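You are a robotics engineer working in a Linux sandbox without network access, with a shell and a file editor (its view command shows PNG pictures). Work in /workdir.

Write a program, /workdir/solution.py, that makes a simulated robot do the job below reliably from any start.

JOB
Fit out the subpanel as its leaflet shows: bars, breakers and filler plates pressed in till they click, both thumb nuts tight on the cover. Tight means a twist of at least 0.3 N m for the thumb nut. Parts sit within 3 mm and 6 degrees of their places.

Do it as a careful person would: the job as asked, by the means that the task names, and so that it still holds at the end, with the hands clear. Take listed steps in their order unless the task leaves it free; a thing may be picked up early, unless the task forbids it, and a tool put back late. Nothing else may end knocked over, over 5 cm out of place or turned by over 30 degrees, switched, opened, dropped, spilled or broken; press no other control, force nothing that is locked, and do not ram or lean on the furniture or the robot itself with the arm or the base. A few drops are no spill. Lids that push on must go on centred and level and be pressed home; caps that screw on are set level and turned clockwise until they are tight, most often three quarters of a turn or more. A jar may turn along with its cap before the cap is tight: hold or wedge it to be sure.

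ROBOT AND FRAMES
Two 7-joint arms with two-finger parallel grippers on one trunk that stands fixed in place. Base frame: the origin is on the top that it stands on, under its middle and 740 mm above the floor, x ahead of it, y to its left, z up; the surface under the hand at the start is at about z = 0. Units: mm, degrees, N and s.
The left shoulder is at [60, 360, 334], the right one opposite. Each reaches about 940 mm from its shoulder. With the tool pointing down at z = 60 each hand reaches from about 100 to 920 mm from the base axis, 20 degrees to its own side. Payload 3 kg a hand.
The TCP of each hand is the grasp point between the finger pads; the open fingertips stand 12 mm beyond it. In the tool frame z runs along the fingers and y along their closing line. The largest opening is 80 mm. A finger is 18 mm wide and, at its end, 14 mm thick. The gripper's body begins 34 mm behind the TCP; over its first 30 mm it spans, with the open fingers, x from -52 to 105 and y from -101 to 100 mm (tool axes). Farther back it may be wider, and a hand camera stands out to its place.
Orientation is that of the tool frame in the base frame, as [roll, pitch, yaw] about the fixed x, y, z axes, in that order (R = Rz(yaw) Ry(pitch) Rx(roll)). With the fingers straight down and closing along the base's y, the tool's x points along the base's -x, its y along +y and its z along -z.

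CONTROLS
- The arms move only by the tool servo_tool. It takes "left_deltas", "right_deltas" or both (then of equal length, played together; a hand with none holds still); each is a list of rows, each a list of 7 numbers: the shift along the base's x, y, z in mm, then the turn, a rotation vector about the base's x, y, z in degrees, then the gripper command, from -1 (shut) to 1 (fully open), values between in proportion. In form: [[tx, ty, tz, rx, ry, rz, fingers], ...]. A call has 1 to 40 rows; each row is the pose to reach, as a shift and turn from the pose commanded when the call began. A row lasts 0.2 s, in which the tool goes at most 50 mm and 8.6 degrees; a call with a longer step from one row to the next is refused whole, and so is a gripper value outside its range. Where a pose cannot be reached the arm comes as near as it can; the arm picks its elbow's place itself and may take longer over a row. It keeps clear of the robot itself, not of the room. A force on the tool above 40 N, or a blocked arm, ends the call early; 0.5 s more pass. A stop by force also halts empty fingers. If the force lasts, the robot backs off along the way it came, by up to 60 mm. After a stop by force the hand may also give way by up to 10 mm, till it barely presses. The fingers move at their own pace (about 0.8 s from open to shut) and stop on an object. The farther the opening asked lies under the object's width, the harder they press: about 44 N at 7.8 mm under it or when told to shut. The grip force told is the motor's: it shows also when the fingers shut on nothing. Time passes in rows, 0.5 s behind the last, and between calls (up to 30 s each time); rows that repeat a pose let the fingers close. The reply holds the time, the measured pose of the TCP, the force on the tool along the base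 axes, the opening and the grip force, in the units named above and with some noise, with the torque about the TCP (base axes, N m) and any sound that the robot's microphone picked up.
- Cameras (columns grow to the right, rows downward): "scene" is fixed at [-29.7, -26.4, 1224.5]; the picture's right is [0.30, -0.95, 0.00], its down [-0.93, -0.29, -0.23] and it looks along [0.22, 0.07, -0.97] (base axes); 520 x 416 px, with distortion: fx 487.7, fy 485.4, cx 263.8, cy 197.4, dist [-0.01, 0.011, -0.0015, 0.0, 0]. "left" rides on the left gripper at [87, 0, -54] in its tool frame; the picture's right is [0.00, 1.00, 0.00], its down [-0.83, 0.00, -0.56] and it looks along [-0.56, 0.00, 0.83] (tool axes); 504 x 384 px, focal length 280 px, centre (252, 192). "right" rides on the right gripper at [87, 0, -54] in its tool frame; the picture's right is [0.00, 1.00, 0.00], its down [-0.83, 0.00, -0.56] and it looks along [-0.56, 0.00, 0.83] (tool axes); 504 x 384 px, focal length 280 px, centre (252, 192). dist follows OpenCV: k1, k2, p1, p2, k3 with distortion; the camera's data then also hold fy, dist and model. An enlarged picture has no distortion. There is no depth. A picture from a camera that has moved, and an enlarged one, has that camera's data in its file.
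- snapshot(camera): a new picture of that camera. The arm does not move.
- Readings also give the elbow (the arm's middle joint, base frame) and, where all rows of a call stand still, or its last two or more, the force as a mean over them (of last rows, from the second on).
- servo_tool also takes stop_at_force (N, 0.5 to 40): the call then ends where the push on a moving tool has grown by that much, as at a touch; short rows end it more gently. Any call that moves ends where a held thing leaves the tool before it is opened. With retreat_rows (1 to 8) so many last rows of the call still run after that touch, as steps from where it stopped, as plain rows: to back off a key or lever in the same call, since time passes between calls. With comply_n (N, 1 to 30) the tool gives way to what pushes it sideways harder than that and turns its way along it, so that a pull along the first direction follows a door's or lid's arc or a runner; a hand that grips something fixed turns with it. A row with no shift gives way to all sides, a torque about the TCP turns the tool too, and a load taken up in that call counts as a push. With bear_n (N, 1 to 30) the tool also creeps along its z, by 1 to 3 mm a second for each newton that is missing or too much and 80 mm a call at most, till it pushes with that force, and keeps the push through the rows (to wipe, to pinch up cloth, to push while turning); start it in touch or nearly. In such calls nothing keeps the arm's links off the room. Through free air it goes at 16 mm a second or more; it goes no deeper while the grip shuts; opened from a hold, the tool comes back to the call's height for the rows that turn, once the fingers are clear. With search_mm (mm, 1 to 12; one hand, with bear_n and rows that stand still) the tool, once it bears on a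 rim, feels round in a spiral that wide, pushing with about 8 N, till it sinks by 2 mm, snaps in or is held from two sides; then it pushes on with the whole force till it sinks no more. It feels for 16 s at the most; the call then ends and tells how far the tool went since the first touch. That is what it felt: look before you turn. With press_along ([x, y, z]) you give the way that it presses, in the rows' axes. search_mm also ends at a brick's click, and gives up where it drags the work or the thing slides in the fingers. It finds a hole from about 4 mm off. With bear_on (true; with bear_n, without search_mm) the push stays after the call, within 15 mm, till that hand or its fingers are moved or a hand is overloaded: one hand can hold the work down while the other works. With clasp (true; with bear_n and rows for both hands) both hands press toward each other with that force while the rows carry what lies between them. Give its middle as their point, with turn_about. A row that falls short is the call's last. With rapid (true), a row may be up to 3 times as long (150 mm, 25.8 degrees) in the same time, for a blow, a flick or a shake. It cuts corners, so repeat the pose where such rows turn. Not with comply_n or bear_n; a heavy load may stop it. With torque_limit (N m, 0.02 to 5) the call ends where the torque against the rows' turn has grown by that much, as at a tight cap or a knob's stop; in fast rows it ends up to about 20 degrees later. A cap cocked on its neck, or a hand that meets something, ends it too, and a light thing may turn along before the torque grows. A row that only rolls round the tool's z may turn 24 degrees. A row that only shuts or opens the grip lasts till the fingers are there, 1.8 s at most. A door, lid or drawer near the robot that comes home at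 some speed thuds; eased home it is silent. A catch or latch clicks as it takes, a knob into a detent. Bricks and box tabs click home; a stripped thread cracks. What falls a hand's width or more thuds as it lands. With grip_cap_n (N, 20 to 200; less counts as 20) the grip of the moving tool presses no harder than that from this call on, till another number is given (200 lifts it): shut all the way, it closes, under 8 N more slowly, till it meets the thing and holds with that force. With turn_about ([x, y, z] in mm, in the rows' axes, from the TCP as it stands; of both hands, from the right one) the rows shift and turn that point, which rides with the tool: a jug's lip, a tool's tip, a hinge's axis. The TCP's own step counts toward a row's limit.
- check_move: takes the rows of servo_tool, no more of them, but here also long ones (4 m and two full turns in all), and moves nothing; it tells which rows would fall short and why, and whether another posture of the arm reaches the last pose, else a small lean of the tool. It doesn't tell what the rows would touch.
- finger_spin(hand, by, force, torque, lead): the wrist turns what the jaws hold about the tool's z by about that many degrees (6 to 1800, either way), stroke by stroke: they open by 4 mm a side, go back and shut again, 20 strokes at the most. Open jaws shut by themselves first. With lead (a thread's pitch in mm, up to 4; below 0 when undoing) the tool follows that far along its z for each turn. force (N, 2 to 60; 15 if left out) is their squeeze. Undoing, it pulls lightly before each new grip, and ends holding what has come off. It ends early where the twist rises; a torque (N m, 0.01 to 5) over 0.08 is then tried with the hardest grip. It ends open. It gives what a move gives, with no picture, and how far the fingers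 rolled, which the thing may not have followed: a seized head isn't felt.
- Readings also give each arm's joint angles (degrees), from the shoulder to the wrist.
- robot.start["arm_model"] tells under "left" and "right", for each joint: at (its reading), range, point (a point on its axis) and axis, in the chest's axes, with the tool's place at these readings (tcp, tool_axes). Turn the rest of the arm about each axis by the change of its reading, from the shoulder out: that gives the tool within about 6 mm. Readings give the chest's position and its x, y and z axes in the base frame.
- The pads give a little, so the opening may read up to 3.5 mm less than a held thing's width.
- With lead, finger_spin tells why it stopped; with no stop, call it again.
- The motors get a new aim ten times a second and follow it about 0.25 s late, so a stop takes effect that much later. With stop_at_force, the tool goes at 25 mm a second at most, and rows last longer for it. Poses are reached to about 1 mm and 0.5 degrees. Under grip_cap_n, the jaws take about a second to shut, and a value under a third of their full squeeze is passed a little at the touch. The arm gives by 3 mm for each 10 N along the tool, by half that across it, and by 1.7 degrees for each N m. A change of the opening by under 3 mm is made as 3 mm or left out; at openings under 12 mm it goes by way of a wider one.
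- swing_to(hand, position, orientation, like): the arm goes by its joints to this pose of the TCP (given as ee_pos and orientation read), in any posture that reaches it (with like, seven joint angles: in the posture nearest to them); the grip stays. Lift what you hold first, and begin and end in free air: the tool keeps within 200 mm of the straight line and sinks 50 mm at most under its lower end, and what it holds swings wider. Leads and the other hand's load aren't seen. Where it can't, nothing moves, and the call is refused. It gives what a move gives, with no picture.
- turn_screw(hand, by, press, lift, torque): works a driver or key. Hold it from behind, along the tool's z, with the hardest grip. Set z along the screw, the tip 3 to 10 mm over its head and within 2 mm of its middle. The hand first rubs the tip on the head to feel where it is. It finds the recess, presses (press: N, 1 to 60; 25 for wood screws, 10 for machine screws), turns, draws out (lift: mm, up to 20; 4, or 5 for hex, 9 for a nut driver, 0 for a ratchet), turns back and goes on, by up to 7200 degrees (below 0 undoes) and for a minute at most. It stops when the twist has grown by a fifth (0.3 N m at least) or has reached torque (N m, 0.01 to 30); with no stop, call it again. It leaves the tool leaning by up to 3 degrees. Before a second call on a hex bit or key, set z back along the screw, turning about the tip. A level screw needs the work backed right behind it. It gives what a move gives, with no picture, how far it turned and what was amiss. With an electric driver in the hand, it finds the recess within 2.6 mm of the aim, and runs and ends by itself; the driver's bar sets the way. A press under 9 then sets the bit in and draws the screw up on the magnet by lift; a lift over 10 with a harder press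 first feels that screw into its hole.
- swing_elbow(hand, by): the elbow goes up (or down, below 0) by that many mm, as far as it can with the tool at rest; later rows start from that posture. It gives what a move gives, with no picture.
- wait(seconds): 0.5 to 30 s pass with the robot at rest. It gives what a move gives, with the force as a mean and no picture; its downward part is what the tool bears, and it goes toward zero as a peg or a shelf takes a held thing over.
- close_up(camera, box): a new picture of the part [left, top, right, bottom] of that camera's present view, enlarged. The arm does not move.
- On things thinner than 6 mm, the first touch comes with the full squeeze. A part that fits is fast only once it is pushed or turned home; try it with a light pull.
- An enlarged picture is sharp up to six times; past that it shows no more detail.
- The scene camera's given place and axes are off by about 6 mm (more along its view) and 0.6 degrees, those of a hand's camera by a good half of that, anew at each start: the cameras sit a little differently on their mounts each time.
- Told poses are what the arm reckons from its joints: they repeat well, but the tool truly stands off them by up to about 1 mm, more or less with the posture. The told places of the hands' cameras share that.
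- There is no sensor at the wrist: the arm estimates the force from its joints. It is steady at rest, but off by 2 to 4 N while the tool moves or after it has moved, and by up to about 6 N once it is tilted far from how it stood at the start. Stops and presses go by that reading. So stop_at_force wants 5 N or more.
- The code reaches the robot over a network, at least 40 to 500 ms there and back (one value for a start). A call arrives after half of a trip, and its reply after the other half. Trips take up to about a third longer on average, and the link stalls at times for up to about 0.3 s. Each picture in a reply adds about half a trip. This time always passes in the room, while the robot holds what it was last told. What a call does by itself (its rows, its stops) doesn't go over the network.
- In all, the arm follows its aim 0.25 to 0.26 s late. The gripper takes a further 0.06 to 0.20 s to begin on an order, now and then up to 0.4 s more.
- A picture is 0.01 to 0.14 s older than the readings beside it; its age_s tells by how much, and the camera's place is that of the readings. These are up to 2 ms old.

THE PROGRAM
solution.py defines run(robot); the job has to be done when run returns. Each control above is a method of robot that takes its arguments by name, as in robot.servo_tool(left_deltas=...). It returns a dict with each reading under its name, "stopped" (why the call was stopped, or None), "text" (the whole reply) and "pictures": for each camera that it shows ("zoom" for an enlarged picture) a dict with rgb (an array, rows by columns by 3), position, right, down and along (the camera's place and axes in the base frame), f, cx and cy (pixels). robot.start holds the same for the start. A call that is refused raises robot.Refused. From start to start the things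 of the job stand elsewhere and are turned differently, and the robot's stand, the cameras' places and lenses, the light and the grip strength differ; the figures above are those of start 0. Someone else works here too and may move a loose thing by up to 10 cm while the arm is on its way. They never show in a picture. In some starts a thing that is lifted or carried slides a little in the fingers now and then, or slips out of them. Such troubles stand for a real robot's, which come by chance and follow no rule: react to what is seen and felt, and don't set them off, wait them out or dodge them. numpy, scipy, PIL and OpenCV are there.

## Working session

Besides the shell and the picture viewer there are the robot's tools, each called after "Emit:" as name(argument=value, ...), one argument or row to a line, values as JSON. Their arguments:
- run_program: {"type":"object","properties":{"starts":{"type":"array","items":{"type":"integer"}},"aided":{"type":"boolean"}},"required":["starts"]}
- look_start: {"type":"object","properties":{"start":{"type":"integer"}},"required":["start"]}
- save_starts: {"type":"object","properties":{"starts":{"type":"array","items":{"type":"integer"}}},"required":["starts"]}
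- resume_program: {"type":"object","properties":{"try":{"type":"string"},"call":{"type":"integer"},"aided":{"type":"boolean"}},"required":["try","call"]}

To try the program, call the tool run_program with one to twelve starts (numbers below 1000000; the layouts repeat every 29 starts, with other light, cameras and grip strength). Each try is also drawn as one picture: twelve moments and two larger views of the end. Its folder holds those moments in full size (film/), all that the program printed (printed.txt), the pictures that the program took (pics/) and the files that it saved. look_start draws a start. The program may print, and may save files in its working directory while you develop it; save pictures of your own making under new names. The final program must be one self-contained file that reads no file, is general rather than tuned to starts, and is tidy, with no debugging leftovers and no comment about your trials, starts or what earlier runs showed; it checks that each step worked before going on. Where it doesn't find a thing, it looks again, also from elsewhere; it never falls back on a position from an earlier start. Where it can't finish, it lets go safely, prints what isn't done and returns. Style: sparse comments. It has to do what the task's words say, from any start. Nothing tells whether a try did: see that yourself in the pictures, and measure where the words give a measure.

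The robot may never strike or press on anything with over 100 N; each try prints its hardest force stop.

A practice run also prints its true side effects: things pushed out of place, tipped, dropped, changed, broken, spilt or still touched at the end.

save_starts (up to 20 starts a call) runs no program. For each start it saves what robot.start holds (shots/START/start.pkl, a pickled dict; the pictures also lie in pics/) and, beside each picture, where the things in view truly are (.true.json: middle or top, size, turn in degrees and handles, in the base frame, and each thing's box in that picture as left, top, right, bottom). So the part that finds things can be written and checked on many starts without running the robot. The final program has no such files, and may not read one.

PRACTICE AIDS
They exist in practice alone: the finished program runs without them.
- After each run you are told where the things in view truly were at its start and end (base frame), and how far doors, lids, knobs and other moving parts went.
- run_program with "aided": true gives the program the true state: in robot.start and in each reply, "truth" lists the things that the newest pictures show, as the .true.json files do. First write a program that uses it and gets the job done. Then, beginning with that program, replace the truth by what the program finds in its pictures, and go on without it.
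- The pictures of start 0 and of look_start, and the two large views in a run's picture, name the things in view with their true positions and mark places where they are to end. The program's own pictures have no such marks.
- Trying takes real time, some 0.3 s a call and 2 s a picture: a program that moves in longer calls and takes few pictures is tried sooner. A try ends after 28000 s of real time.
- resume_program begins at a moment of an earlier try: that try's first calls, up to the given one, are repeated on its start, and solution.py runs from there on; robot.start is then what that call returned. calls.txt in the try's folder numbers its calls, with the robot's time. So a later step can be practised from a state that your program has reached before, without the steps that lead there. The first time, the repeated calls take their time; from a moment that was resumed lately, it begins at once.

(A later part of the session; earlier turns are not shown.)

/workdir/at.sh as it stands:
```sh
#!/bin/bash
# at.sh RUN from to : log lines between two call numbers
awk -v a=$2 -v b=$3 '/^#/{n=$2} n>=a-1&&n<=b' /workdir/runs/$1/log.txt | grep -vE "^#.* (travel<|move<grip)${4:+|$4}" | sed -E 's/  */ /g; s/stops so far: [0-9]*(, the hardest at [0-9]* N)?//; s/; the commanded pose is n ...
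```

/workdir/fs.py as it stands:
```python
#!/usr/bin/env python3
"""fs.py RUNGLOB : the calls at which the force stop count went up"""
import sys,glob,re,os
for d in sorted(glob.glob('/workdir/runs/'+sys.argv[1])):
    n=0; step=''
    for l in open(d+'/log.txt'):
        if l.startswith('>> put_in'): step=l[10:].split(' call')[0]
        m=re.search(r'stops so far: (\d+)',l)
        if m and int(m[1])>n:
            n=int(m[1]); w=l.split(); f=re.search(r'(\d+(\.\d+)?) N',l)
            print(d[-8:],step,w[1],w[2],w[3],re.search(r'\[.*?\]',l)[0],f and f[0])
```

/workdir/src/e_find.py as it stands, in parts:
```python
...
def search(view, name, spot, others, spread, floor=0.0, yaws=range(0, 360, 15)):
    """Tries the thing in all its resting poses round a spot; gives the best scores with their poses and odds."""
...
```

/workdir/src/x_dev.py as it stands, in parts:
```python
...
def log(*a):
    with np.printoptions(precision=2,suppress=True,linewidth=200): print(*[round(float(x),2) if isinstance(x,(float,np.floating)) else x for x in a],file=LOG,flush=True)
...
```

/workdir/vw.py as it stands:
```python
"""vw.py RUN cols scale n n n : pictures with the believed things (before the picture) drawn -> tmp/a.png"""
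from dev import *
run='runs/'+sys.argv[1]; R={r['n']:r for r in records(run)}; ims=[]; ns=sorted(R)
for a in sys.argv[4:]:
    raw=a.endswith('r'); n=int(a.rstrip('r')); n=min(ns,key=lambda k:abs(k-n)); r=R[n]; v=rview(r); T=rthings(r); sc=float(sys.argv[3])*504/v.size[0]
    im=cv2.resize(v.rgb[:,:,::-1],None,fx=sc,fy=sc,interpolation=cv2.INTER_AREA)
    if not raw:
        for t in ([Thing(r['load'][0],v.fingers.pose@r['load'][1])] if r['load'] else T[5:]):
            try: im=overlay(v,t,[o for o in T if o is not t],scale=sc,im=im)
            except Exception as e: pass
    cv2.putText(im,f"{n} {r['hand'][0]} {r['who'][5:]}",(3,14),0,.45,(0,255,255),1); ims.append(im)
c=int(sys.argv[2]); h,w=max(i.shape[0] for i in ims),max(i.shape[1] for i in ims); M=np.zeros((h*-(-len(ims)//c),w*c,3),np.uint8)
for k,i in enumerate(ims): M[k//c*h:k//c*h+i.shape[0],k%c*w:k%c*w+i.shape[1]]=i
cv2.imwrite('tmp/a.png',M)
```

Emit:
run_program(
  starts=[101,102,103,104,107,108,109,110,111,112,113,114],
  aided=true,
)

```text
start 101: the program ran to its end; ended at 2033 s after 1006 calls; force stops 0; side effects: none; picture: runs/030_start101/film.png
truly, at the start (base frame, mm): subpanel cover middle [395.0, 400.0, 31.0], turned 180.0 degrees; white neutral bar middle [523.0, -49.0, 7.0], turned 89.0 degrees; green ground bar middle [539.0, -176.0, 7.0], turned -49.0 degrees; white main breaker middle [313.0, -121.0, 25.0], turned 97.0 degrees; red breaker middle [418.0, -194.0, 12.0], turned 50.0 degrees; blue breaker middle [187.0, -247.0, 12.0], turned 5.0 degrees; blue breaker middle [425.0, -395.0, 12.0], turned 152.0 degrees; yellow breaker middle [230.0, -393.0, 12.0], turned 91.0 degrees; blue breaker middle [314.0, -233.0, 12.0], turned -92.0 degrees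; filler plate middle [172.0, 145.0, 11.0], turned -84.0 degrees; filler plate middle [558.0, -288.0, 11.0], turned 91.0 degrees; thumb nut middle [508.0, 264.0, 9.0], turned -22.0 degrees; thumb nut middle [469.0, 199.0, 9.0], turned 13.0 degrees; subpanel leaflet middle [664.0, 140.0, 133.0], turned -90.0 degrees; cover rest middle [395.0, 400.0, 9.0], turned -90.0 degrees; manifold leaflet middle [886.0, 130.0, 133.0], turned 90.0 degrees
truly, at the end (base frame, mm): subpanel cover middle [325.0, 99.0, 75.0], turned -90.0 degrees; white neutral bar middle [273.0, 166.0, 42.0], turned 90.0 degrees; white main breaker middle [353.0, 202.0, 51.0], turned -90.0 degrees; red breaker middle [353.0, 164.0, 51.0], turned -90.0 degrees; blue breaker middle [353.0, 113.0, 51.0], turned -90.0 degrees; blue breaker middle [353.0, 138.0, 51.0], turned -90.0 degrees; yellow breaker middle [353.0, 87.0, 51.0], turned -90.0 degrees; red breaker middle [353.0, 62.0, 51.0], turned -91.0 degrees; blue breaker middle [353.0, 37.0, 51.0], turned -90.0 degrees; filler plate middle [353.0, -15.0, 69.0], turned -90.0 degrees; filler plate middle [353.0, 10.0, 69.0], turned 90.0 degrees; thumb nut middle [305.0, 251.0, 74.0], turned 92.0 degrees; thumb nut middle [305.0, -51.0, 74.0], turned -51.0 degrees
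The subpanel is fitted out.

start 102: the program ran to its end; ended at 2358 s after 1046 calls; force stops 0; side effects: none; picture: runs/030_start102/film.png
truly, at the start (base frame, mm): subpanel cover middle [344.0, 629.0, 23.0], turned 88.0 degrees; white neutral bar middle [470.0, -3.0, 7.0], turned -4.0 degrees; green ground bar middle [475.0, -55.0, 7.0], turned 177.0 degrees; white main breaker middle [154.0, -203.0, 25.0], turned 35.0 degrees; red breaker middle [314.0, -161.0, 12.0], turned -68.0 degrees; blue breaker middle [293.0, -325.0, 12.0], turned -22.0 degrees; blue breaker middle [181.0, -100.0, 12.0], turned 109.0 degrees; yellow breaker middle [463.0, -270.0, 12.0], turned 108.0 degrees; red breaker middle [161.0, 66.0, 12.0], turned 113.0 degrees; blue breaker middle [338.0, -42.0, 12.0], turned -64.0 degrees; filler plate middle [491.0, -144.0, 11.0], turned -18.0 degrees; filler plate middle [420.0, -152.0, 11.0], turned -153.0 degrees; thumb nut middle [503.0, 302.0, 9.0], turned 83.0 degrees; thumb nut middle [506.0, 170.0, 9.0], turned 161.0 degrees; subpanel leaflet middle [661.0, 329.0, 133.0], turned -89.0 degrees; cover rest middle [365.0, 531.0, 9.0], turned -77.0 degrees
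truly, at the end (base frame, mm): subpanel cover middle [326.0, 199.0, 75.0], turned -90.0 degrees; white main breaker middle [353.0, 302.0, 51.0], turned -90.0 degrees; red breaker middle [353.0, 263.0, 51.0], turned -90.0 degrees; blue breaker middle [353.0, 238.0, 51.0], turned -90.0 degrees; blue breaker middle [353.0, 136.0, 51.0], turned -90.0 degrees; yellow breaker middle [353.0, 187.0, 51.0], turned -90.0 degrees; red breaker middle [353.0, 162.0, 51.0], turned -90.0 degrees; blue breaker middle [353.0, 213.0, 51.0], turned -90.0 degrees; filler plate middle [353.0, 110.0, 69.0], turned 90.0 degrees; filler plate middle [353.0, 84.0, 69.0], turned -90.0 degrees; thumb nut middle [305.0, 49.0, 74.0], turned -150.0 degrees; thumb nut middle [305.0, 351.0, 74.0], turned -84.0 degrees
The subpanel is fitted out.

start 103: the program ran to its end; ended at 2512 s after 1037 calls; force stops 0; side effects: none; picture: runs/030_start103/film.png
truly, at the start (base frame, mm): subpanel cover middle [232.0, 569.0, 31.0], turned -18.0 degrees; white neutral bar middle [488.0, 290.0, 7.0], turned -9.0 degrees; green ground bar middle [126.0, 65.0, 7.0], turned 141.0 degrees; white main breaker middle [190.0, -96.0, 25.0], turned -6.0 degrees; red breaker middle [323.0, -191.0, 12.0], turned -44.0 degrees; blue breaker middle [107.0, -212.0, 12.0], turned 143.0 degrees; blue breaker middle [442.0, -114.0, 12.0], turned 0.0 degrees; yellow breaker middle [324.0, -29.0, 12.0], turned -103.0 degrees; red breaker middle [610.0, -61.0, 12.0], turned 32.0 degrees; blue breaker middle [513.0, -276.0, 12.0], turned 65.0 degrees; filler plate middle [382.0, -327.0, 11.0], turned 176.0 degrees; filler plate middle [211.0, -313.0, 11.0], turned -158.0 degrees; thumb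 nut middle [454.0, 183.0, 9.0], turned 115.0 degrees; thumb nut middle [515.0, 217.0, 9.0], turned -99.0 degrees; subpanel leaflet middle [664.0, 240.0, 133.0], turned -90.0 degrees
truly, at the end (base frame, mm): subpanel cover middle [325.0, 200.0, 75.0], turned -90.0 degrees; white neutral bar middle [273.0, 266.0, 42.0], turned 90.0 degrees; white main breaker middle [353.0, 302.0, 51.0], turned -91.0 degrees; red breaker middle [353.0, 264.0, 51.0], turned -91.0 degrees; blue breaker middle [353.0, 136.0, 51.0], turned -90.0 degrees; blue breaker middle [353.0, 213.0, 51.0], turned -91.0 degrees; yellow breaker middle [353.0, 188.0, 51.0], turned -91.0 degrees; red breaker middle [353.0, 162.0, 51.0], turned -91.0 degrees; blue breaker middle [353.0, 238.0, 51.0], turned -91.0 degrees; filler plate middle [353.0, 111.0, 69.0], turned -90.0 degrees; filler plate middle [353.0, 86.0, 69.0], turned -90.0 degrees; thumb nut middle [305.0, 49.0, 74.0], turned 101.0 degrees; thumb nut middle [305.0, 351.0, 74.0], turned 125.0 degrees; cover rest middle [292.0, 535.0, 9.0], turned -81.0 degrees
The subpanel is fitted out.

start 104: the program ran to its end; ended at 2282 s after 1066 calls; force stops 2, the hardest at 40 N; side effects: none; picture: runs/030_start104/film.png
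truly, at the start (base frame, mm): subpanel cover middle [344.0, 430.0, 23.0], turned 116.0 degrees; white neutral bar middle [518.0, 55.0, 12.0], turned -71.0 degrees; green ground bar middle [455.0, 1.0, 7.0], turned -89.0 degrees; white main breaker middle [378.0, -413.0, 25.0], turned 139.0 degrees; red breaker middle [143.0, -82.0, 12.0], turned -168.0 degrees; blue breaker middle [484.0, -204.0, 12.0], turned -124.0 degrees; blue breaker middle [526.0, -325.0, 12.0], turned 92.0 degrees; yellow breaker middle [227.0, -485.0, 12.0], turned 109.0 degrees; red breaker middle [216.0, -363.0, 12.0], turned 15.0 degrees; blue breaker middle [132.0, -210.0, 12.0], turned -72.0 degrees; filler plate middle [253.0, -231.0, 11.0], turned 34.0 degrees; filler plate middle [369.0, -316.0, 11.0], turned 102.0 degrees; thumb nut middle [455.0, 182.0, 9.0], turned 73.0 degrees; thumb nut middle [455.0, -106.0, 9.0], turned -154.0 degrees; subpanel leaflet middle [664.0, 40.0, 133.0], turned -90.0 degrees; manifold leaflet middle [886.0, 30.0, 133.0], turned 90.0 degrees
truly, at the end (base frame, mm): subpanel cover middle [324.0, -1.0, 75.0], turned -90.0 degrees; white neutral bar middle [273.0, 66.0, 42.0], turned -90.0 degrees; green ground bar middle [273.0, -66.0, 42.0], turned 90.0 degrees; white main breaker middle [353.0, 102.0, 51.0], turned -90.0 degrees; red breaker middle [353.0, -38.0, 51.0], turned -90.0 degrees; blue breaker middle [353.0, 13.0, 51.0], turned -90.0 degrees; blue breaker middle [353.0, 38.0, 51.0], turned -90.0 degrees; yellow breaker middle [353.0, -13.0, 51.0], turned -90.0 degrees; red breaker middle [353.0, 64.0, 51.0], turned -90.0 degrees; blue breaker middle [353.0, -64.0, 51.0], turned -90.0 degrees; filler plate middle [352.0, -116.0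, 69.0], turned 90.0 degrees; filler plate middle [352.0, -90.0, 69.0], turned 90.0 degrees; thumb nut middle [305.0, -151.0, 74.0], turned -54.0 degrees; thumb nut middle [305.0, 151.0, 74.0], turned -85.0 degrees
The subpanel is fitted out.

start 107: the program ran to its end; ended at 2159 s after 993 calls; force stops 2, the hardest at 43 N; side effects: none; picture: runs/030_start107/film.png
truly, at the start (base frame, mm): subpanel cover middle [326.0, 632.0, 23.0], turned 75.0 degrees; white neutral bar middle [523.0, 100.0, 7.0], turned -82.0 degrees; green ground bar middle [552.0, -25.0, 7.0], turned 147.0 degrees; white main breaker middle [82.0, 150.0, 25.0], turned -100.0 degrees; red breaker middle [137.0, -3.0, 12.0], turned 111.0 degrees; blue breaker middle [476.0, -240.0, 12.0], turned 62.0 degrees; blue breaker middle [446.0, -68.0, 12.0], turned 110.0 degrees; yellow breaker middle [353.0, -168.0, 12.0], turned -159.0 degrees; red breaker middle [296.0, -52.0, 12.0], turned 59.0 degrees; blue breaker middle [249.0, -249.0, 12.0], turned 122.0 degrees; filler plate middle [190.0, 201.0, 11.0], turned 4.0 degrees; filler plate middle [134.0, -170.0, 11.0], turned -95.0 degrees; thumb nut middle [462.0, 198.0, 9.0], turned -165.0 degrees; thumb nut middle [510.0, 322.0, 9.0], turned 57.0 degrees; subpanel leaflet middle [664.0, 240.0, 133.0], turned -90.0 degrees; cover rest middle [318.0, 555.0, 9.0], turned -88.0 degrees
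truly, at the end (base frame, mm): subpanel cover middle [325.0, 199.0, 75.0], turned -90.0 degrees; white neutral bar middle [273.0, 266.0, 42.0], turned 90.0 degrees; white main breaker middle [353.0, 302.0, 51.0], turned -90.0 degrees; red breaker middle [353.0, 162.0, 51.0], turned -90.0 degrees; blue breaker middle [353.0, 238.0, 51.0], turned -91.0 degrees; blue breaker middle [353.0, 136.0, 51.0], turned -90.0 degrees; yellow breaker middle [353.0, 187.0, 51.0], turned -90.0 degrees; red breaker middle [353.0, 264.0, 51.0], turned -90.0 degrees; blue breaker middle [353.0, 213.0, 51.0], turned -91.0 degrees; filler plate middle [354.0, 85.0, 69.0], turned 90.0 degrees; filler plate middle [354.0, 110.0, 69.0], turned -90.0 degrees; thumb nut middle [305.0, 49.0, 74.0], turned 166.0 degrees; thumb nut middle [305.0, 351.0, 74.0], turned -135.0 degrees; cover rest middle [318.0, 555.0, 9.0], turned -88.0 degrees
The subpanel is fitted out.

start 108: the program ran to its end; ended at 2212 s after 1012 calls; force stops 1, the hardest at 46 N; side effects: none; picture: runs/030_start108/film.png
truly, at the start (base frame, mm): subpanel cover middle [321.0, 522.0, 30.0], turned 15.0 degrees; white neutral bar middle [539.0, 244.0, 12.0], turned -87.0 degrees; green ground bar middle [466.0, 45.0, 7.0], turned -100.0 degrees; white main breaker middle [312.0, -33.0, 25.0], turned 3.0 degrees; red breaker middle [623.0, -61.0, 12.0], turned 100.0 degrees; blue breaker middle [376.0, -186.0, 12.0], turned 34.0 degrees; blue breaker middle [558.0, -190.0, 12.0], turned 81.0 degrees; yellow breaker middle [207.0, -202.0, 12.0], turned 69.0 degrees; red breaker middle [480.0, -85.0, 12.0], turned -163.0 degrees; blue breaker middle [414.0, -318.0, 12.0], turned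 1.0 degrees; filler plate middle [257.0, -323.0, 11.0], turned -31.0 degrees; thumb nut middle [523.0, 74.0, 9.0], turned 110.0 degrees; thumb nut middle [446.0, 218.0, 9.0], turned 137.0 degrees; subpanel leaflet middle [667.0, 315.0, 133.0], turned -91.0 degrees; manifold leaflet middle [886.0, 230.0, 133.0], turned 90.0 degrees; cover rest middle [416.0, 525.0, 9.0], turned -88.0 degrees
truly, at the end (base frame, mm): subpanel cover middle [324.0, 199.0, 75.0], turned -90.0 degrees; white main breaker middle [353.0, 302.0, 51.0], turned -90.0 degrees; red breaker middle [353.0, 162.0, 51.0], turned -90.0 degrees; blue breaker middle [353.0, 213.0, 51.0], turned -90.0 degrees; blue breaker middle [353.0, 136.0, 51.0], turned -90.0 degrees; yellow breaker middle [353.0, 187.0, 51.0], turned -90.0 degrees; red breaker middle [353.0, 264.0, 51.0], turned -90.0 degrees; blue breaker middle [353.0, 238.0, 51.0], turned -90.0 degrees; filler plate middle [352.0, 84.0, 69.0], turned 90.0 degrees; filler plate middle [352.0, 110.0, 69.0], turned 90.0 degrees; thumb nut middle [305.0, 351.0, 74.0], turned -35.0 degrees; thumb nut middle [305.0, 49.0, 74.0], turned 129.0 degrees
The subpanel is fitted out.

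start 109: the program ran to its end; ended at 2143 s after 1022 calls; force stops 0; side effects: none; picture: runs/030_start109/film.png
truly, at the start (base frame, mm): subpanel cover middle [387.0, 629.0, 31.0], turned 7.0 degrees; white neutral bar middle [494.0, 175.0, 7.0], turned -90.0 degrees; green ground bar middle [501.0, 6.0, 7.0], turned 157.0 degrees; red breaker middle [499.0, -213.0, 12.0], turned -167.0 degrees; blue breaker middle [355.0, -91.0, 12.0], turned 112.0 degrees; blue breaker middle [347.0, -229.0, 12.0], turned 163.0 degrees; red breaker middle [390.0, -24.0, 12.0], turned -145.0 degrees; blue breaker middle [193.0, -124.0, 12.0], turned 104.0 degrees; filler plate middle [624.0, -95.0, 11.0], turned -43.0 degrees; thumb nut middle [445.0, 412.0, 9.0], turned 23.0 degrees; thumb nut middle [528.0, 372.0, 9.0], turned -65.0 degrees; subpanel leaflet middle [671.0, 252.0, 133.0], turned -91.0 degrees; cover rest middle [363.0, 545.0, 9.0], turned -93.0 degrees
truly, at the end (base frame, mm): subpanel cover middle [325.0, 200.0, 75.0], turned -90.0 degrees; white main breaker middle [353.0, 302.0, 51.0], turned -90.0 degrees; red breaker middle [353.0, 263.0, 51.0], turned -90.0 degrees; blue breaker middle [353.0, 136.0, 51.0], turned -90.0 degrees; blue breaker middle [353.0, 213.0, 51.0], turned -90.0 degrees; yellow breaker middle [353.0, 187.0, 51.0], turned -90.0 degrees; red breaker middle [353.0, 162.0, 51.0], turned -90.0 degrees; blue breaker middle [353.0, 238.0, 51.0], turned -90.0 degrees; filler plate middle [353.0, 111.0, 69.0], turned 90.0 degrees; filler plate middle [353.0, 86.0, 69.0], turned -90.0 degrees; thumb nut middle [305.0, 49.0, 74.0], turned 119.0 degrees; thumb nut middle [305.0, 351.0, 74.0], turned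 128.0 degrees; cover rest middle [363.0, 544.0, 9.0], turned -93.0 degrees
The subpanel is fitted out.

start 110: the program ran to its end; ended at 2460 s after 1233 calls; force stops 0; side effects: none; picture: runs/030_start110/film.png
truly, at the start (base frame, mm): subpanel cover middle [336.0, 569.0, 28.0], turned 27.0 degrees; white neutral bar middle [478.0, 113.0, 7.0], turned -2.0 degrees; green ground bar middle [360.0, -93.0, 7.0], turned 88.0 degrees; white main breaker middle [279.0, -167.0, 25.0], turned -20.0 degrees; red breaker middle [214.0, -333.0, 12.0], turned -76.0 degrees; blue breaker middle [122.0, -20.0, 12.0], turned -86.0 degrees; blue breaker middle [489.0, -1.0, 12.0], turned -5.0 degrees; yellow breaker middle [486.0, -140.0, 12.0], turned -79.0 degrees; red breaker middle [135.0, -178.0, 12.0], turned -149.0 degrees; blue breaker middle [335.0, -344.0, 12.0], turned 149.0 degrees; filler plate middle [455.0, -260.0, 11.0], turned 177.0 degrees; thumb nut middle [496.0, 339.0, 9.0], turned -138.0 degrees; thumb nut middle [467.0, 240.0, 9.0], turned -145.0 degrees; cover rest middle [387.0, 466.0, 9.0], turned -88.0 degrees; subpanel leaflet middle [665.0, 216.0, 133.0], turned -91.0 degrees
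truly, at the end (base frame, mm): subpanel cover middle [325.0, 149.0, 75.0], turned -90.0 degrees; white neutral bar middle [273.0, 216.0, 42.0], turned 90.0 degrees; white main breaker middle [353.0, 252.0, 51.0], turned -90.0 degrees; red breaker middle [353.0, 112.0, 51.0], turned -90.0 degrees; blue breaker middle [353.0, 86.0, 51.0], turned -90.0 degrees; blue breaker middle [353.0, 163.0, 51.0], turned -90.0 degrees; yellow breaker middle [353.0, 137.0, 51.0], turned -90.0 degrees; red breaker middle [353.0, 214.0, 51.0], turned -90.0 degrees; blue breaker middle [353.0, 188.0, 51.0], turned -90.0 degrees; filler plate middle [352.0, 34.0, 69.0], turned 90.0 degrees; filler plate middle [352.0, 60.0, 69.0], turned -90.0 degrees; thumb nut middle [305.0, -1.0, 74.0], turned -84.0 degrees; thumb nut middle [305.0, 301.0, 74.0], turned -153.0 degrees
The subpanel is fitted out.

start 111: the program ran to its end; ended at 2360 s after 1173 calls; force stops 3, the hardest at 40 N; side effects: none; picture: runs/030_start111/film.png
truly, at the start (base frame, mm): subpanel cover middle [354.0, 585.0, 31.0], turned 13.0 degrees; white neutral bar middle [517.0, 203.0, 7.0], turned 83.0 degrees; green ground bar middle [451.0, 46.0, 7.0], turned 52.0 degrees; white main breaker middle [362.0, -67.0, 25.0], turned -141.0 degrees; red breaker middle [517.0, -148.0, 12.0], turned -155.0 degrees; blue breaker middle [543.0, -37.0, 12.0], turned -114.0 degrees; yellow breaker middle [104.0, -226.0, 12.0], turned 144.0 degrees; red breaker middle [413.0, -216.0, 12.0], turned -56.0 degrees; filler plate middle [230.0, -308.0, 11.0], turned 58.0 degrees; filler plate middle [139.0, 59.0, 11.0], turned 18.0 degrees; thumb nut middle [528.0, 315.0, 9.0], turned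 -118.0 degrees; thumb nut middle [204.0, 228.0, 9.0], turned 122.0 degrees; subpanel leaflet middle [664.0, 240.0, 133.0], turned -90.0 degrees; cover rest middle [392.0, 520.0, 9.0], turned -109.0 degrees
truly, at the end (base frame, mm): subpanel cover middle [324.0, 199.0, 75.0], turned -90.0 degrees; white neutral bar middle [273.0, 266.0, 42.0], turned -90.0 degrees; green ground bar middle [273.0, 134.0, 42.0], turned -90.0 degrees; white main breaker middle [353.0, 302.0, 51.0], turned -90.0 degrees; red breaker middle [353.0, 162.0, 51.0], turned -90.0 degrees; blue breaker middle [353.0, 213.0, 51.0], turned -90.0 degrees; blue breaker middle [353.0, 238.0, 51.0], turned -90.0 degrees; yellow breaker middle [353.0, 187.0, 51.0], turned -90.0 degrees; red breaker middle [353.0, 263.0, 51.0], turned -90.0 degrees; blue breaker middle [353.0, 136.0, 51.0], turned -90.0 degrees; filler plate middle [352.0, 85.0, 69.0], turned -90.0 degrees; filler plate middle [352.0, 110.0, 69.0], turned 90.0 degrees; thumb nut middle [305.0, 351.0, 74.0], turned 99.0 degrees; thumb nut middle [305.0, 49.0, 74.0], turned 3.0 degrees
The subpanel is fitted out.

start 112: the program ran to its end; ended at 2156 s after 1065 calls; force stops 1, the hardest at 40 N; side effects: none; picture: runs/030_start112/film.png
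truly, at the start (base frame, mm): subpanel cover middle [335.0, 601.0, 29.0], turned -74.0 degrees; white neutral bar middle [432.0, 236.0, 8.0], turned -96.0 degrees; green ground bar middle [654.0, -57.0, 7.0], turned 108.0 degrees; white main breaker middle [308.0, -20.0, 35.0], turned -82.0 degrees; red breaker middle [479.0, -267.0, 12.0], turned -16.0 degrees; blue breaker middle [415.0, -57.0, 12.0], turned -10.0 degrees; yellow breaker middle [459.0, -149.0, 12.0], turned 26.0 degrees; blue breaker middle [358.0, -195.0, 12.0], turned 93.0 degrees; thumb nut middle [509.0, 148.0, 9.0], turned 148.0 degrees; thumb nut middle [492.0, 215.0, 9.0], turned 172.0 degrees; cover rest middle [341.0, 532.0, 9.0], turned -99.0 degrees; subpanel leaflet middle [673.0, 240.0, 133.0], turned -89.0 degrees
truly, at the end (base frame, mm): subpanel cover middle [325.0, 199.0, 75.0], turned -90.0 degrees; white main breaker middle [353.0, 302.0, 51.0], turned -90.0 degrees; red breaker middle [353.0, 263.0, 51.0], turned -90.0 degrees; blue breaker middle [353.0, 136.0, 51.0], turned -90.0 degrees; blue breaker middle [353.0, 213.0, 51.0], turned -90.0 degrees; yellow breaker middle [353.0, 187.0, 51.0], turned -90.0 degrees; red breaker middle [353.0, 162.0, 51.0], turned -90.0 degrees; blue breaker middle [353.0, 238.0, 51.0], turned -90.0 degrees; filler plate middle [353.0, 84.0, 69.0], turned 89.0 degrees; filler plate middle [353.0, 110.0, 69.0], turned 90.0 degrees; thumb nut middle [305.0, 49.0, 74.0], turned 50.0 degrees; thumb nut middle [305.0, 351.0, 74.0], turned 127.0 degrees; cover rest middle [341.0, 532.0, 9.0], turned -99.0 degrees
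The subpanel is fitted out.

start 113: the program ran to its end; ended at 1910 s after 927 calls; force stops 0; side effects: none; picture: runs/030_start113/film.png
truly, at the start (base frame, mm): subpanel cover middle [396.0, 493.0, 31.0], turned 180.0 degrees; white neutral bar middle [490.0, 245.0, 12.0], turned -90.0 degrees; green ground bar middle [476.0, 344.0, 7.0], turned -26.0 degrees; white main breaker middle [320.0, -85.0, 25.0], turned -58.0 degrees; red breaker middle [318.0, -192.0, 12.0], turned 97.0 degrees; blue breaker middle [499.0, 56.0, 12.0], turned -10.0 degrees; blue breaker middle [376.0, -321.0, 12.0], turned -21.0 degrees; yellow breaker middle [556.0, -108.0, 12.0], turned 37.0 degrees; red breaker middle [443.0, -175.0, 12.0], turned -44.0 degrees; blue breaker middle [78.0, 118.0, 12.0], turned 162.0 degrees; filler plate middle [173.0, 220.0, 11.0], turned -127.0 degrees; filler plate middle [76.0, -10.0, 11.0], turned 4.0 degrees; thumb nut middle [448.0, 170.0, 9.0], turned 141.0 degrees; thumb nut middle [536.0, 215.0, 9.0], turned -169.0 degrees; cover rest middle [396.0, 493.0, 9.0], turned -90.0 degrees; subpanel leaflet middle [665.0, 233.0, 133.0], turned -90.0 degrees
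truly, at the end (base frame, mm): subpanel cover middle [324.0, 199.0, 75.0], turned -90.0 degrees; white neutral bar middle [273.0, 266.0, 42.0], turned -90.0 degrees; green ground bar middle [273.0, 134.0, 42.0], turned -90.0 degrees; white main breaker middle [353.0, 302.0, 51.0], turned -90.0 degrees; red breaker middle [353.0, 263.0, 51.0], turned -90.0 degrees; blue breaker middle [353.0, 136.0, 51.0], turned -90.0 degrees; blue breaker middle [353.0, 238.0, 51.0], turned -90.0 degrees; yellow breaker middle [353.0, 187.0, 51.0], turned -90.0 degrees; red breaker middle [353.0, 162.0, 51.0], turned -90.0 degrees; blue breaker middle [353.0, 213.0, 51.0], turned -90.0 degrees; filler plate middle [352.0, 110.0, 69.0], turned 89.0 degrees; filler plate middle [76.0, -10.0, 11.0], turned 4.0 degrees; thumb nut middle [305.0, 49.0, 74.0], turned 167.0 degrees; thumb nut middle [305.0, 351.0, 74.0], turned 98.0 degrees
Not done: no way to get hold of the filler plate, so these are not fitted: filler plate.

start 114: the program ran to its end; ended at 1789 s after 903 calls; force stops 0; side effects: none; picture: runs/030_start114/film.png
truly, at the start (base frame, mm): subpanel cover middle [310.0, 582.0, 26.0], turned 129.0 degrees; white neutral bar middle [487.0, 193.0, 7.0], turned -119.0 degrees; green ground bar middle [512.0, 73.0, 7.0], turned 98.0 degrees; white main breaker middle [106.0, 66.0, 25.0], turned 98.0 degrees; red breaker middle [99.0, -149.0, 12.0], turned -22.0 degrees; blue breaker middle [580.0, -122.0, 12.0], turned -150.0 degrees; blue breaker middle [481.0, -211.0, 12.0], turned -166.0 degrees; red breaker middle [439.0, 44.0, 35.0], turned 170.0 degrees; blue breaker middle [237.0, -263.0, 12.0], turned 110.0 degrees; filler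 plate middle [456.0, -112.0, 11.0], turned -50.0 degrees; thumb nut middle [476.0, 323.0, 9.0], turned 55.0 degrees; thumb nut middle [529.0, 323.0, 9.0], turned -14.0 degrees; subpanel leaflet middle [664.0, 240.0, 133.0], turned -90.0 degrees; cover rest middle [378.0, 508.0, 9.0], turned -96.0 degrees; manifold leaflet middle [886.0, 230.0, 133.0], turned 90.0 degrees; clamp strap middle [1025.0, 85.0, 10.0], turned 90.0 degrees
truly, at the end (base frame, mm): subpanel cover middle [325.0, 199.0, 75.0], turned -90.0 degrees; green ground bar middle [273.0, 134.0, 42.0], turned 90.0 degrees; white main breaker middle [353.0, 302.0, 51.0], turned -90.0 degrees; red breaker middle [353.0, 162.0, 51.0], turned -90.0 degrees; blue breaker middle [353.0, 213.0, 51.0], turned -90.0 degrees; blue breaker middle [353.0, 136.0, 51.0], turned -90.0 degrees; yellow breaker middle [353.0, 187.0, 51.0], turned -90.0 degrees; red breaker middle [353.0, 263.0, 51.0], turned -90.0 degrees; blue breaker middle [353.0, 238.0, 51.0], turned -90.0 degrees; filler plate middle [354.0, 85.0, 69.0], turned -90.0 degrees; filler plate middle [354.0, 110.0, 69.0], turned 91.0 degrees; thumb nut middle [305.0, 351.0, 74.0], turned 147.0 degrees; thumb nut middle [305.0, 49.0, 74.0], turned -113.0 degrees
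The subpanel is fitted out.
```

```bash
cd /workdir; ./fs.py '030*'; for r in runs/030_*; do echo "== ${r: -3} $(grep -c '>> press_again' $r/log.txt)R $(grep -cE 'heard:.*pop' $r/log.txt)pop $(grep -c leant $r/log.txt)leant: $(grep -h "^SETBACK" $r/log.txt | grep -v "held thing" | cut -c9- | tr '\n' ';' | sed 's/the //g; s/ out of fingers//g' | cut -c1-700)"; done; grep -h "AUDIT BAD\|AUDIT MISS" runs/030_*/log.txt | cut -c1-150; cat > ns.py <<'E'
#!/usr/bin/env python3
"""ns.py RUNGLOB : nut strokes"""
import glob,re,sys
for d in sorted(glob.glob('/workdir/runs/'+sys.argv[1])):
    s=''; F=0
    for l in open(d+'/log.txt'):
        if 'search_mm' in l and 'screw_on' in l: s+=' | '
        if 'torque_limit' in l:
            m=re.search(r'stopped in row (\d+).*?: the (\w+)',l); f=re.search(r'F \[(.*?)\]',l)[1].split(); F=max(F,sum(float(x)**2 for x in f)**.5)
            s+= f'({m[2][0]}{m[1]})' if m else '.'
    print(d[-4:],s,round(F))
E
chmod +x ns.py; ./ns.py '030*'
```

```text
start104 green bar 247 l move<dip<__exit__ [486.5 107.7  28.2] 40 N
start104 green bar 257 l move<feel<drag [483.3  94.3  28.2] 40 N
start104 main breaker 332 l move<feel<pick [ 362.7 -387.6   57.8] 26 N
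start107 white bar 202 r move<bear<press_home [272.6 243.4  44.5] 41 N
start107 yellow breaker 561 r move<bear<press_home [352.6 187.8  72.6] 43 N
start108 red breaker 621 l move<bear<press_home [353.1 161.   73.1] 46 N
start111 white bar 155 l move<drag<g [464.3 326.7  28.2] 40 N
start111 white bar 171 l move<drag<g [487.9 295.8  28.1] 40 N
start111 red breaker 485 r move<bear<press_home [353.  264.3  72.7] 40 N
start112 blue breaker 676 r move<feel<pick [128.4 135.9  36.7] 40 N
== 101 0R 0pop 0leant: 163 white bar was missed;
== 102 0R 0pop 0leant: 217 green bar has slid in fingers;240 green bar slipped;285 main breaker was missed;369 red breaker slipped;620 red breaker slipped;868 thumb nut slipped;888 thumb nut slipped;
== 103 0R 0pop 0leant: 144 white bar lies differently;151 white bar lies differently;158 white bar lies differently;165 white bar lies differently;169 white bar lies differently;177 white bar lies differently;189 white bar was missed;655 swing_to was refused: it found no way there; nothing moved;
== 104 0R 0pop 1leant: 201 green bar lies differently;228 green bar is not where it was;250 green bar lies differently;263 green bar lies differently;333 main breaker was missed;
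== 107 0R 0pop 0leant: 
== 108 0R 0pop 0leant: 169 white bar slipped;333 red breaker lies differently;337 red breaker lies differently;393 blue breaker lies differently;397 blue breaker lies differently;463 blue breaker slipped;590 red breaker lies differently;595 red breaker lies differently;716 thumb nut slipped;736 thumb nut was missed;
== 109 0R 0pop 0leant: 216 green bar was missed;332 main breaker slipped;554 yellow breaker slipped;575 yellow breaker slipped;736 blue breaker slipped;
== 110 0R 0pop 0leant: 159 white bar lies differently;166 white bar lies differently;170 white bar lies differently;178 white bar was missed;195 white bar was missed;250 white bar lies differently;261 white bar was missed;276 white bar was missed;288 white bar lies differently;300 white bar was missed;319 white bar lies differently;330 white bar was missed;350 white bar was missed;367 white bar was missed;386 white bar lies differently;398 white bar was missed;
== 111 0R 0pop 0leant: 158 white bar lies differently;162 white bar lies differently;189 white bar lies differently;207 white bar lies differently;282 green bar was missed;306 green bar lies differently;612 yellow breaker slipped;636 yellow breaker slipped;658 yellow breaker slipped;834 blue breaker slipped;
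== 112 0R 0pop 0leant: 181 white bar slipped;586 red breaker slipped;607 red breaker slipped;677 blue breaker was missed;745 blue breaker slipped;899 thumb nut slipped;1033 filler plate slipped;
== 113 0R 0pop 0leant: 156 white bar lies differently;922 no way to get hold of filler plate;922 no way to get hold of filler plate;922 no way to get hold of filler plate;922 no way to get hold of filler plate;922 no way to get hold of filler plate;922 no way to get hold of filler plate;922 no way to get hold of filler plate;922 no way to get hold of filler plate;922 no way to get hold of filler plate;922 no way to get hold of filler plate;922 no way to get hold of filler plate;922 no way to get hold of filler plate;922 no way to get hold of filler plate;922 no way to get hold of filler plate;922 no way to get hold of filler plate;922 no way to get hold of filler plate;922 no way to get hold of filler plate;922 no
== 114 0R 0pop 0leant: 173 white bar was missed;
AUDIT BAD rest [400.71 402.76   8.99] 6.35 0.0 0 0.25
AUDIT BAD white bar [432.2  237.17   7.41] 1.19 102.0 94 0.56
t101  | ........(t2)(t6)(t14) | ........(t2)(t3)(t3) 4
t102  | ........(t8)(t4)(t3) | ........(t5)(t2)(t2) 10
t103  | .......(t22)(t3)(t3) | .......(t22)(t3)(t3) 6
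t104  | .......(t22)(t4)(t5) | .......(t8)(t15)(t3) 8
t107  | ........(t6)(t2)(t2) | ........(t3)(t3)(t3) 6
t108  | .......(t22)(t4)(t2) | .......(t22)(t2)(t2) 11
t109  | .......(t22)(t2)(t3) | ........(t3)(t3)(t3) 5
t110  | ........(t3)(t2)(t3) | ........(t3)(t4)(t2) 3
t111  | .(t5)......(t22)(t3)(t2) | .....(t3)..(t22)(t3)(t4) 8
t112  | ........(t3)(t3)(t3) | .......(t22)(t4)(t2) 8
t113  | .......(t22)(t3)(t3) | .(t4)......(t21)(t3)(t3) 12
t114  | .......(t22)(t3)(t4) | ........(t3)(t3)(t3) 8
```

```bash
cd /workdir && for s in 101 104; do n=$(grep -E "torque_limit.*row (14|15)" runs/030_start$s/log.txt | head -1 | awk '{print $2}'); awk -v a=$n '/^#/{n=$2} n>=a-13&&n<=a+5' runs/030_start$s/log.txt | grep screw_on | sed -E 's/  */ /g; s/stops so far: [0-9]*(, the hardest at [0-9]* N)?//; s/ \((left|right) hand.*//; s/hardest press.*[0-9] N //; s/move<//; s/<screw_on//; s/\[[ 0-9.-]*\] F/F/; s/\] \[.* ([0-9-]*)\.\]/] \1/' | cut -c1-150; echo; done
```

```text
# 819 r grip 1621.3 F [ 1.1 0.7 -0.6] w 26.1 T [-0.28 0.2 0.27] -55 
# 820 r twist 1626.3 F [ 1.7 -0.8 0.4] w 25.5 T [-0.19 0.11 0.44] 96 {'torque_limit': 0.35}
# 821 r grip 1627.6 F [ 0.9 1.2 -0.1] w 35.7 T [-0.03 0.32 0.19] 96 
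# 822 r twist 1632.8 F [0.4 0.6 0.5] w 35.7 T [0.07 0.22 0.21] -55 
# 823 r grip 1634.2 F [1.9 1.1 1.7] w 26.1 T [-0.1 0.34 0.25] -55 
# 824 r twist 1635.2 F [-1.5 -1.2 2.2] w 26.1 T [0.18 0.13 0.17] -51 {'torque_limit': 0.35} stopped in row 2
# 825 r grip 1636.5 F [-0.4 0.4 1. ] w 35.1 T [0.04 0.17 0.17] -51 
# 826 r twist 1637.5 F [0.2 0.3 0.4] w 35.1 T [0.02 0.22 0.18] -55 
# 827 r grip 1638.7 F [0.4 1.2 0.5] w 25.8 T [0.21 0.04 0.25] -55 
# 828 r twist 1640.7 F [-0.2 -0.1 1.6] w 25.8 T [-0.07 0.15 0.31] -30 {'torque_limit': 0.35} stopped in row 6
# 829 r grip 1641.9 F [0.6 1.4 0.7] w 35.7 T [-0.17 0.24 0.2 ] -30 
# 830 r twist 1643.5 F [ 0.8 0.5 -0.3] w 35.7 T [-0.03 0.33 0.22] -55 
# 831 r grip 1645.0 F [1.1 0.1 0.7] w 25.5 T [-0.22 0.5 0.29] -55 
# 832 r twist 1649.5 F [1.5 1.7 1. ] w 25.8 T [0.11 0.31 0.12] 30 {'torque_limit': 0.35} stopped in row 14
# 833 r grip 1650.7 F [1.2 0.2 1.1] w 34.8 T [-0.01 0.25 0.1 ] 30 

# 971 l grip 2082.1 F [-0.3 -2.2 -0.9] w 26.2 T [ 0.39 -0.06 -0.03] 13 
# 972 l twist 2088.9 F [ 2.4 -4.6 -0.9] w 26.2 T [0.29 0.09 0.12] -138 {'torque_limit': 0.35} 
# 973 l grip 2090.7 F [ 0.3 -0.9 -0.9] w 35.0 T [0.26 0.07 0.1 ] -138 
# 974 l twist 2096.0 F [ 0.3 -0.8 -0.7] w 35.0 T [ 0.14 -0.02 0.06] 14 
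# 975 l grip 2097.3 F [ 0.8 -0.4 -0.6] w 25.6 T [ 0.15 -0.04 0.07] 14 
# 976 l twist 2102.8 F [ 4.2 -3.9 -0.6] w 25.6 T [ 0.17 0.01 -0.09] -138 {'torque_limit': 0.35} 
# 977 l grip 2104.6 F [ 1.3 -0.1 -0.5] w 35.6 T [ 0.03 0.14 -0.09] -138 
# 978 l twist 2110.0 F [ 0.8 -0.8 -1.6] w 35.6 T [ 0.19 -0.02 -0.03] 14 
# 979 l grip 2111.4 F [ 1.1 -0.7 -1.4] w 25.9 T [ 0.2 -0.01 -0.05] 14 
# 980 l twist 2114.3 F [-1.6 -0.9 -1.3] w 26.0 T [ 0.18 -0.28 0.23] -31 {'torque_limit': 0.35}  stopped in row 8
# 981 l grip 2115.7 F [-2.1 -1.9 -1.3] w 35.0 T [ 0.16 -0.27 0.25] -31 
# 982 l twist 2118.1 F [ 0.1 -1.8 -1.6] w 35.0 T [ 0.25 0.05 -0.01] 14 
# 983 l grip 2119.4 F [-2.4 -3. -2. ] w 26.2 T [ 0.27 -0.04 -0.06] 14 
# 984 l twist 2124.1 F [-0.8 -1.2 -1. ] w 26.2 T [-0.3 -0.22 0.13] -83 {'torque_limit': 0.35}  stopped in row 15
# 985 l grip 2125.4 F [-1. 0.7 -1. ] w 35.0 T [-0.15 -0.13 0.21] -82 
# 986 l twist 2129.1 F [ 0.2 -0.3 -1.3] w 35.0 T [ 0.01 -0.03 0.01] 14 
# 987 l grip 2130.5 F [-1.6 -1.7 -1.5] w 25.6 T [-0.01 0.16 0.03] 14 
# 988 l twist 2131.8 F [-0.6 -0.2 -1.1] w 25.6 T [ 0.1 0.11 -0.18] 6 {'torque_limit': 0.35}  stopped in row 3
# 989 l grip 2133.1 F [ 0.1 -0.3 -1.8] w 35.6 T [0.15 0.02 0.09] 6 
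```

```bash
cd /workdir; W=170 ./at.sh 030_start110 146 200 "swing|dip|look<|take_stock" | grep -v "move<drag" | sed -E "s/\['white bar'\] //; s/white bar //" | head -50
```

```text
 locate 0.4s ['thumb nut'] [766.32 -302.58 15. ] -> None
 locate 1.8s ['main breaker', 'white bar'] [629.39 -275.93 15. ] -> None
 locate 0.5s ['filler plate'] [766.32 -299.66 15. ] -> None
AUDIT ok cover [335.12 569.38 27.72] 0.96 6.04 6 0.8
AUDIT ok rest [385.66 466.86 9. ] 1.59 0.0 0 0.21
AUDIT ok thumb nut [495.03 339.63 9. ] 1.16 0.0 0 0.68
AUDIT ok thumb nut [466.46 240.4 9. ] 0.67 0.0 0 0.81
AUDIT ok blue breaker [121.46 -18.73 12.55] 1.38 90.0 90 0.66
AUDIT ok red breaker [137.15 -177.73 12.55] 2.17 90.0 90 0.74
AUDIT ok green bar [362.04 -92.03 7.41] 2.26 102.0 102 0.83
AUDIT ok main breaker [279.93 -166.42 25.25] 1.09 90.0 90 0.86
AUDIT ok yellow breaker [488.12 -139.36 12.55] 2.21 90.0 90 0.78
AUDIT ok filler plate [248.54 -62.91 11. ] 1.89 0.0 0 0.72
AUDIT ok blue breaker [490.42 -0.94 12.55] 1.42 90.0 90 0.7
AUDIT ok filler plate [457.19 -259.53 11. ] 2.24 0.0 0 0.92
AUDIT ok blue breaker [336.34 -343.7 12.55] 1.37 90.0 90 0.57
AUDIT ok [478.85 111.67 7.41] 1.58 102.0 102 0.65
AUDIT ok red breaker [215.26 -332.36 12.55] 1.41 90.0 90 0.82
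>> put_in call 153 t 256.0
>> pick [478.85 111.67 7.41] left 9.5 24 [20. 8.52 12. ] [-0.26 -0.97 -0. ]
 locate 2.5s [478.85 111.67 7.41] -> [478. 119.99 12. ] z [0. -0. 1.] x [1. -0.04 -0. ] 0.43
SETBACK 159 the lies differently
>> pick [478. 119.99 12. ] right 3.91 16 [0. 0. 14.] [-0. -0. -1.]
 locate 2.7s [478. 119.99 12. ] -> [497.11 118.91 12. ] z [0. -0. 1.] x [1. -0.04 -0. ] 0.47
SETBACK 166 the lies differently
>> pick [497.11 118.91 12. ] right 3.94 16 [0. 0. 15.92] [-0.26 -0. -0.97]
 locate 2.1s [497.11 118.91 12. ] -> [477.8 120.5 12. ] z [0. -0. 1.] x [1. -0.04 -0. ] 0.5
SETBACK 170 the lies differently
>> pick [477.8 120.5 12. ] right 4.68 16 [-12. 0. 14.] [-0. -0. -1.]
 locate 2.7s [477.8 120.5 12. ] -> [476.41 120.85 12. ] z [-0. -0. 1.] x [1. -0.04 0. ] 0.45
# 176 r move<feel<pick 308.7 [464.4 120.8 74.4] F [0.6 0.5 2.4] w 32.4 s10
# 177 r move<feel<pick 312.6 [464.9 122.3 23.4] F [-0.4 0.4 1.8] w 32.1 s10 stopped in row 16 (right hand): the force on the tool changed by as much as was asked; the com
SETBACK 178 the was missed
 locate 0.9s ['yellow breaker'] [478.52 125.23 15. ] -> None
 locate 0.3s ['thumb nut'] [478.52 125.23 15. ] -> None
 locate 4.1s ['main breaker', 'white bar'] [469.24 124. 15. ] -> [477.78 122.61 12. ] z [-0. 0. 1.] x [1. -0.04 0. ] 0.44
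>> pick [477.78 122.61 12. ] left 5.29 16 [-12. 0. 15.92] [-0.26 -0. -0.97]
 locate 2.7s [477.78 122.61 12. ] -> [481.24 120.41 12. ] z [0. 0. 1.] x [1. -0.04 -0. ] 0.41
# 193 l move<feel<pick 343.8 [471.7 121. 75.4] F [0.4 -0.2 0.2] w 32.1 s10
# 194 l move<feel<pick 347.5 [471.6 121.1 23.9] F [0.9 1.4 4. ] w 31.8 s10 stopped in row 16 (left hand): the force on the tool changed by as much as was asked; the comma
SETBACK 195 the was missed
 locate 1.6s ['main breaker', 'white bar'] [466.28 123.27 15. ] -> None
```

```bash
cd /workdir && export OMP_NUM_THREADS=1; python3 vw.py 030_start110 3 0.9 159r 166r 166; cp tmp/a.png tmp/b.png; python3 vw.py 030_start103 3 0.9 144r 151r 151; python3 -c "
import cv2,numpy as np
cv2.imwrite('tmp/a.png',np.vstack([cv2.imread('tmp/b.png'),cv2.imread('tmp/a.png')]))"; cat tmp/k1.py; cat tmp/ds.py
```

```text
import sys; sys.path.insert(0,'/workdir'); sys.path.insert(0,'/workdir/tmp')
from ds import *
from multiprocessing import Pool
B=pickle.load(open('tmp/bench.pkl','rb'))
def one(run):
    R={r['n']:r for r in records(run)}; out=[]; cnt=collections.Counter()
    for n,h,l in after(run,'^   locate'):
        r=R.get(n)
        if r is None or (run.endswith('93') and h=='r'): continue
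        names=eval(re.search(r"\['.*?'\]",l)[0]); spot=np.array([float(x) for x in re.findall(r'-?\d+\.?\d*',l.split("']")[1].split('->')[0])])
        key=(tuple(names),'None' in l,r['who'][:9]); cnt[key]+=1
        if cnt[key]>(7 if 'white bar' in names else 3): continue
        r['bench']=B[run,r['hand']]; v=rview(r); r['run']=run; r['spot']=spot; r['names']=names
        T=[t for t in rthings(r) if not(t.name in names and np.linalg.norm((t.middle-spot)[:2])<12)]; C=[]
        for name in names:
            found=search(v,name,spot,T,45)
            for score,pose,odds in found[:3]:
                if score>max(50,.6*found[0][0]):
                    t,_=judged(v,name,pose,T); C.append((name,t.pose,fit(t,[v],T,reaches=(1,))[1],odds,label(r,t),gaps(t.pose[None],t.shape,T)[0]>-7))
        out.append((r,C))
    return out
with Pool(2) as p: D=sum(p.map(one,sorted(glob.glob('runs/026*')+glob.glob('runs/024*')),1),[])
pickle.dump(D,open('tmp/cands2.pkl','wb')); print(len(D),sum(len(c) for r,c in D))
import sys; sys.path.insert(0,'/workdir')
from dev import *
def dataset(pat='runs/017*'):
    """zoom/hover records with spot and kind"""
    out=[]
    for run in sorted(glob.glob('/workdir/'+pat)):
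        R={r['n']:r for r in records(run)}
        for n,h,l in after(run,'^(ZOOM|HOVER)'):
            r=R[n]; r['spot']=np.array([float(x) for x in re.findall(r'-?\d+\.?\d*',l[l.index('['):])]); r['kind']=l.split()[0]; r['run']=run
            out.append(r)
    return out
def fixed(r): return [t for t in rthings(r) if t.name not in STOCK]
def label(r,t):
    tilt=np.degrees(np.arccos(np.clip(t.pose[2,2],-1,1)))
    for u in r['truth']:
        if NAMES.get(u['name'],u['name'])==t.name and np.linalg.norm((t.middle-u['centre'])[:2])<6.5 and min(abs(tilt-u['tilt']),abs(180-tilt-u['tilt']) if t.kind=='nut' else 99)<8: return True
    return False
```

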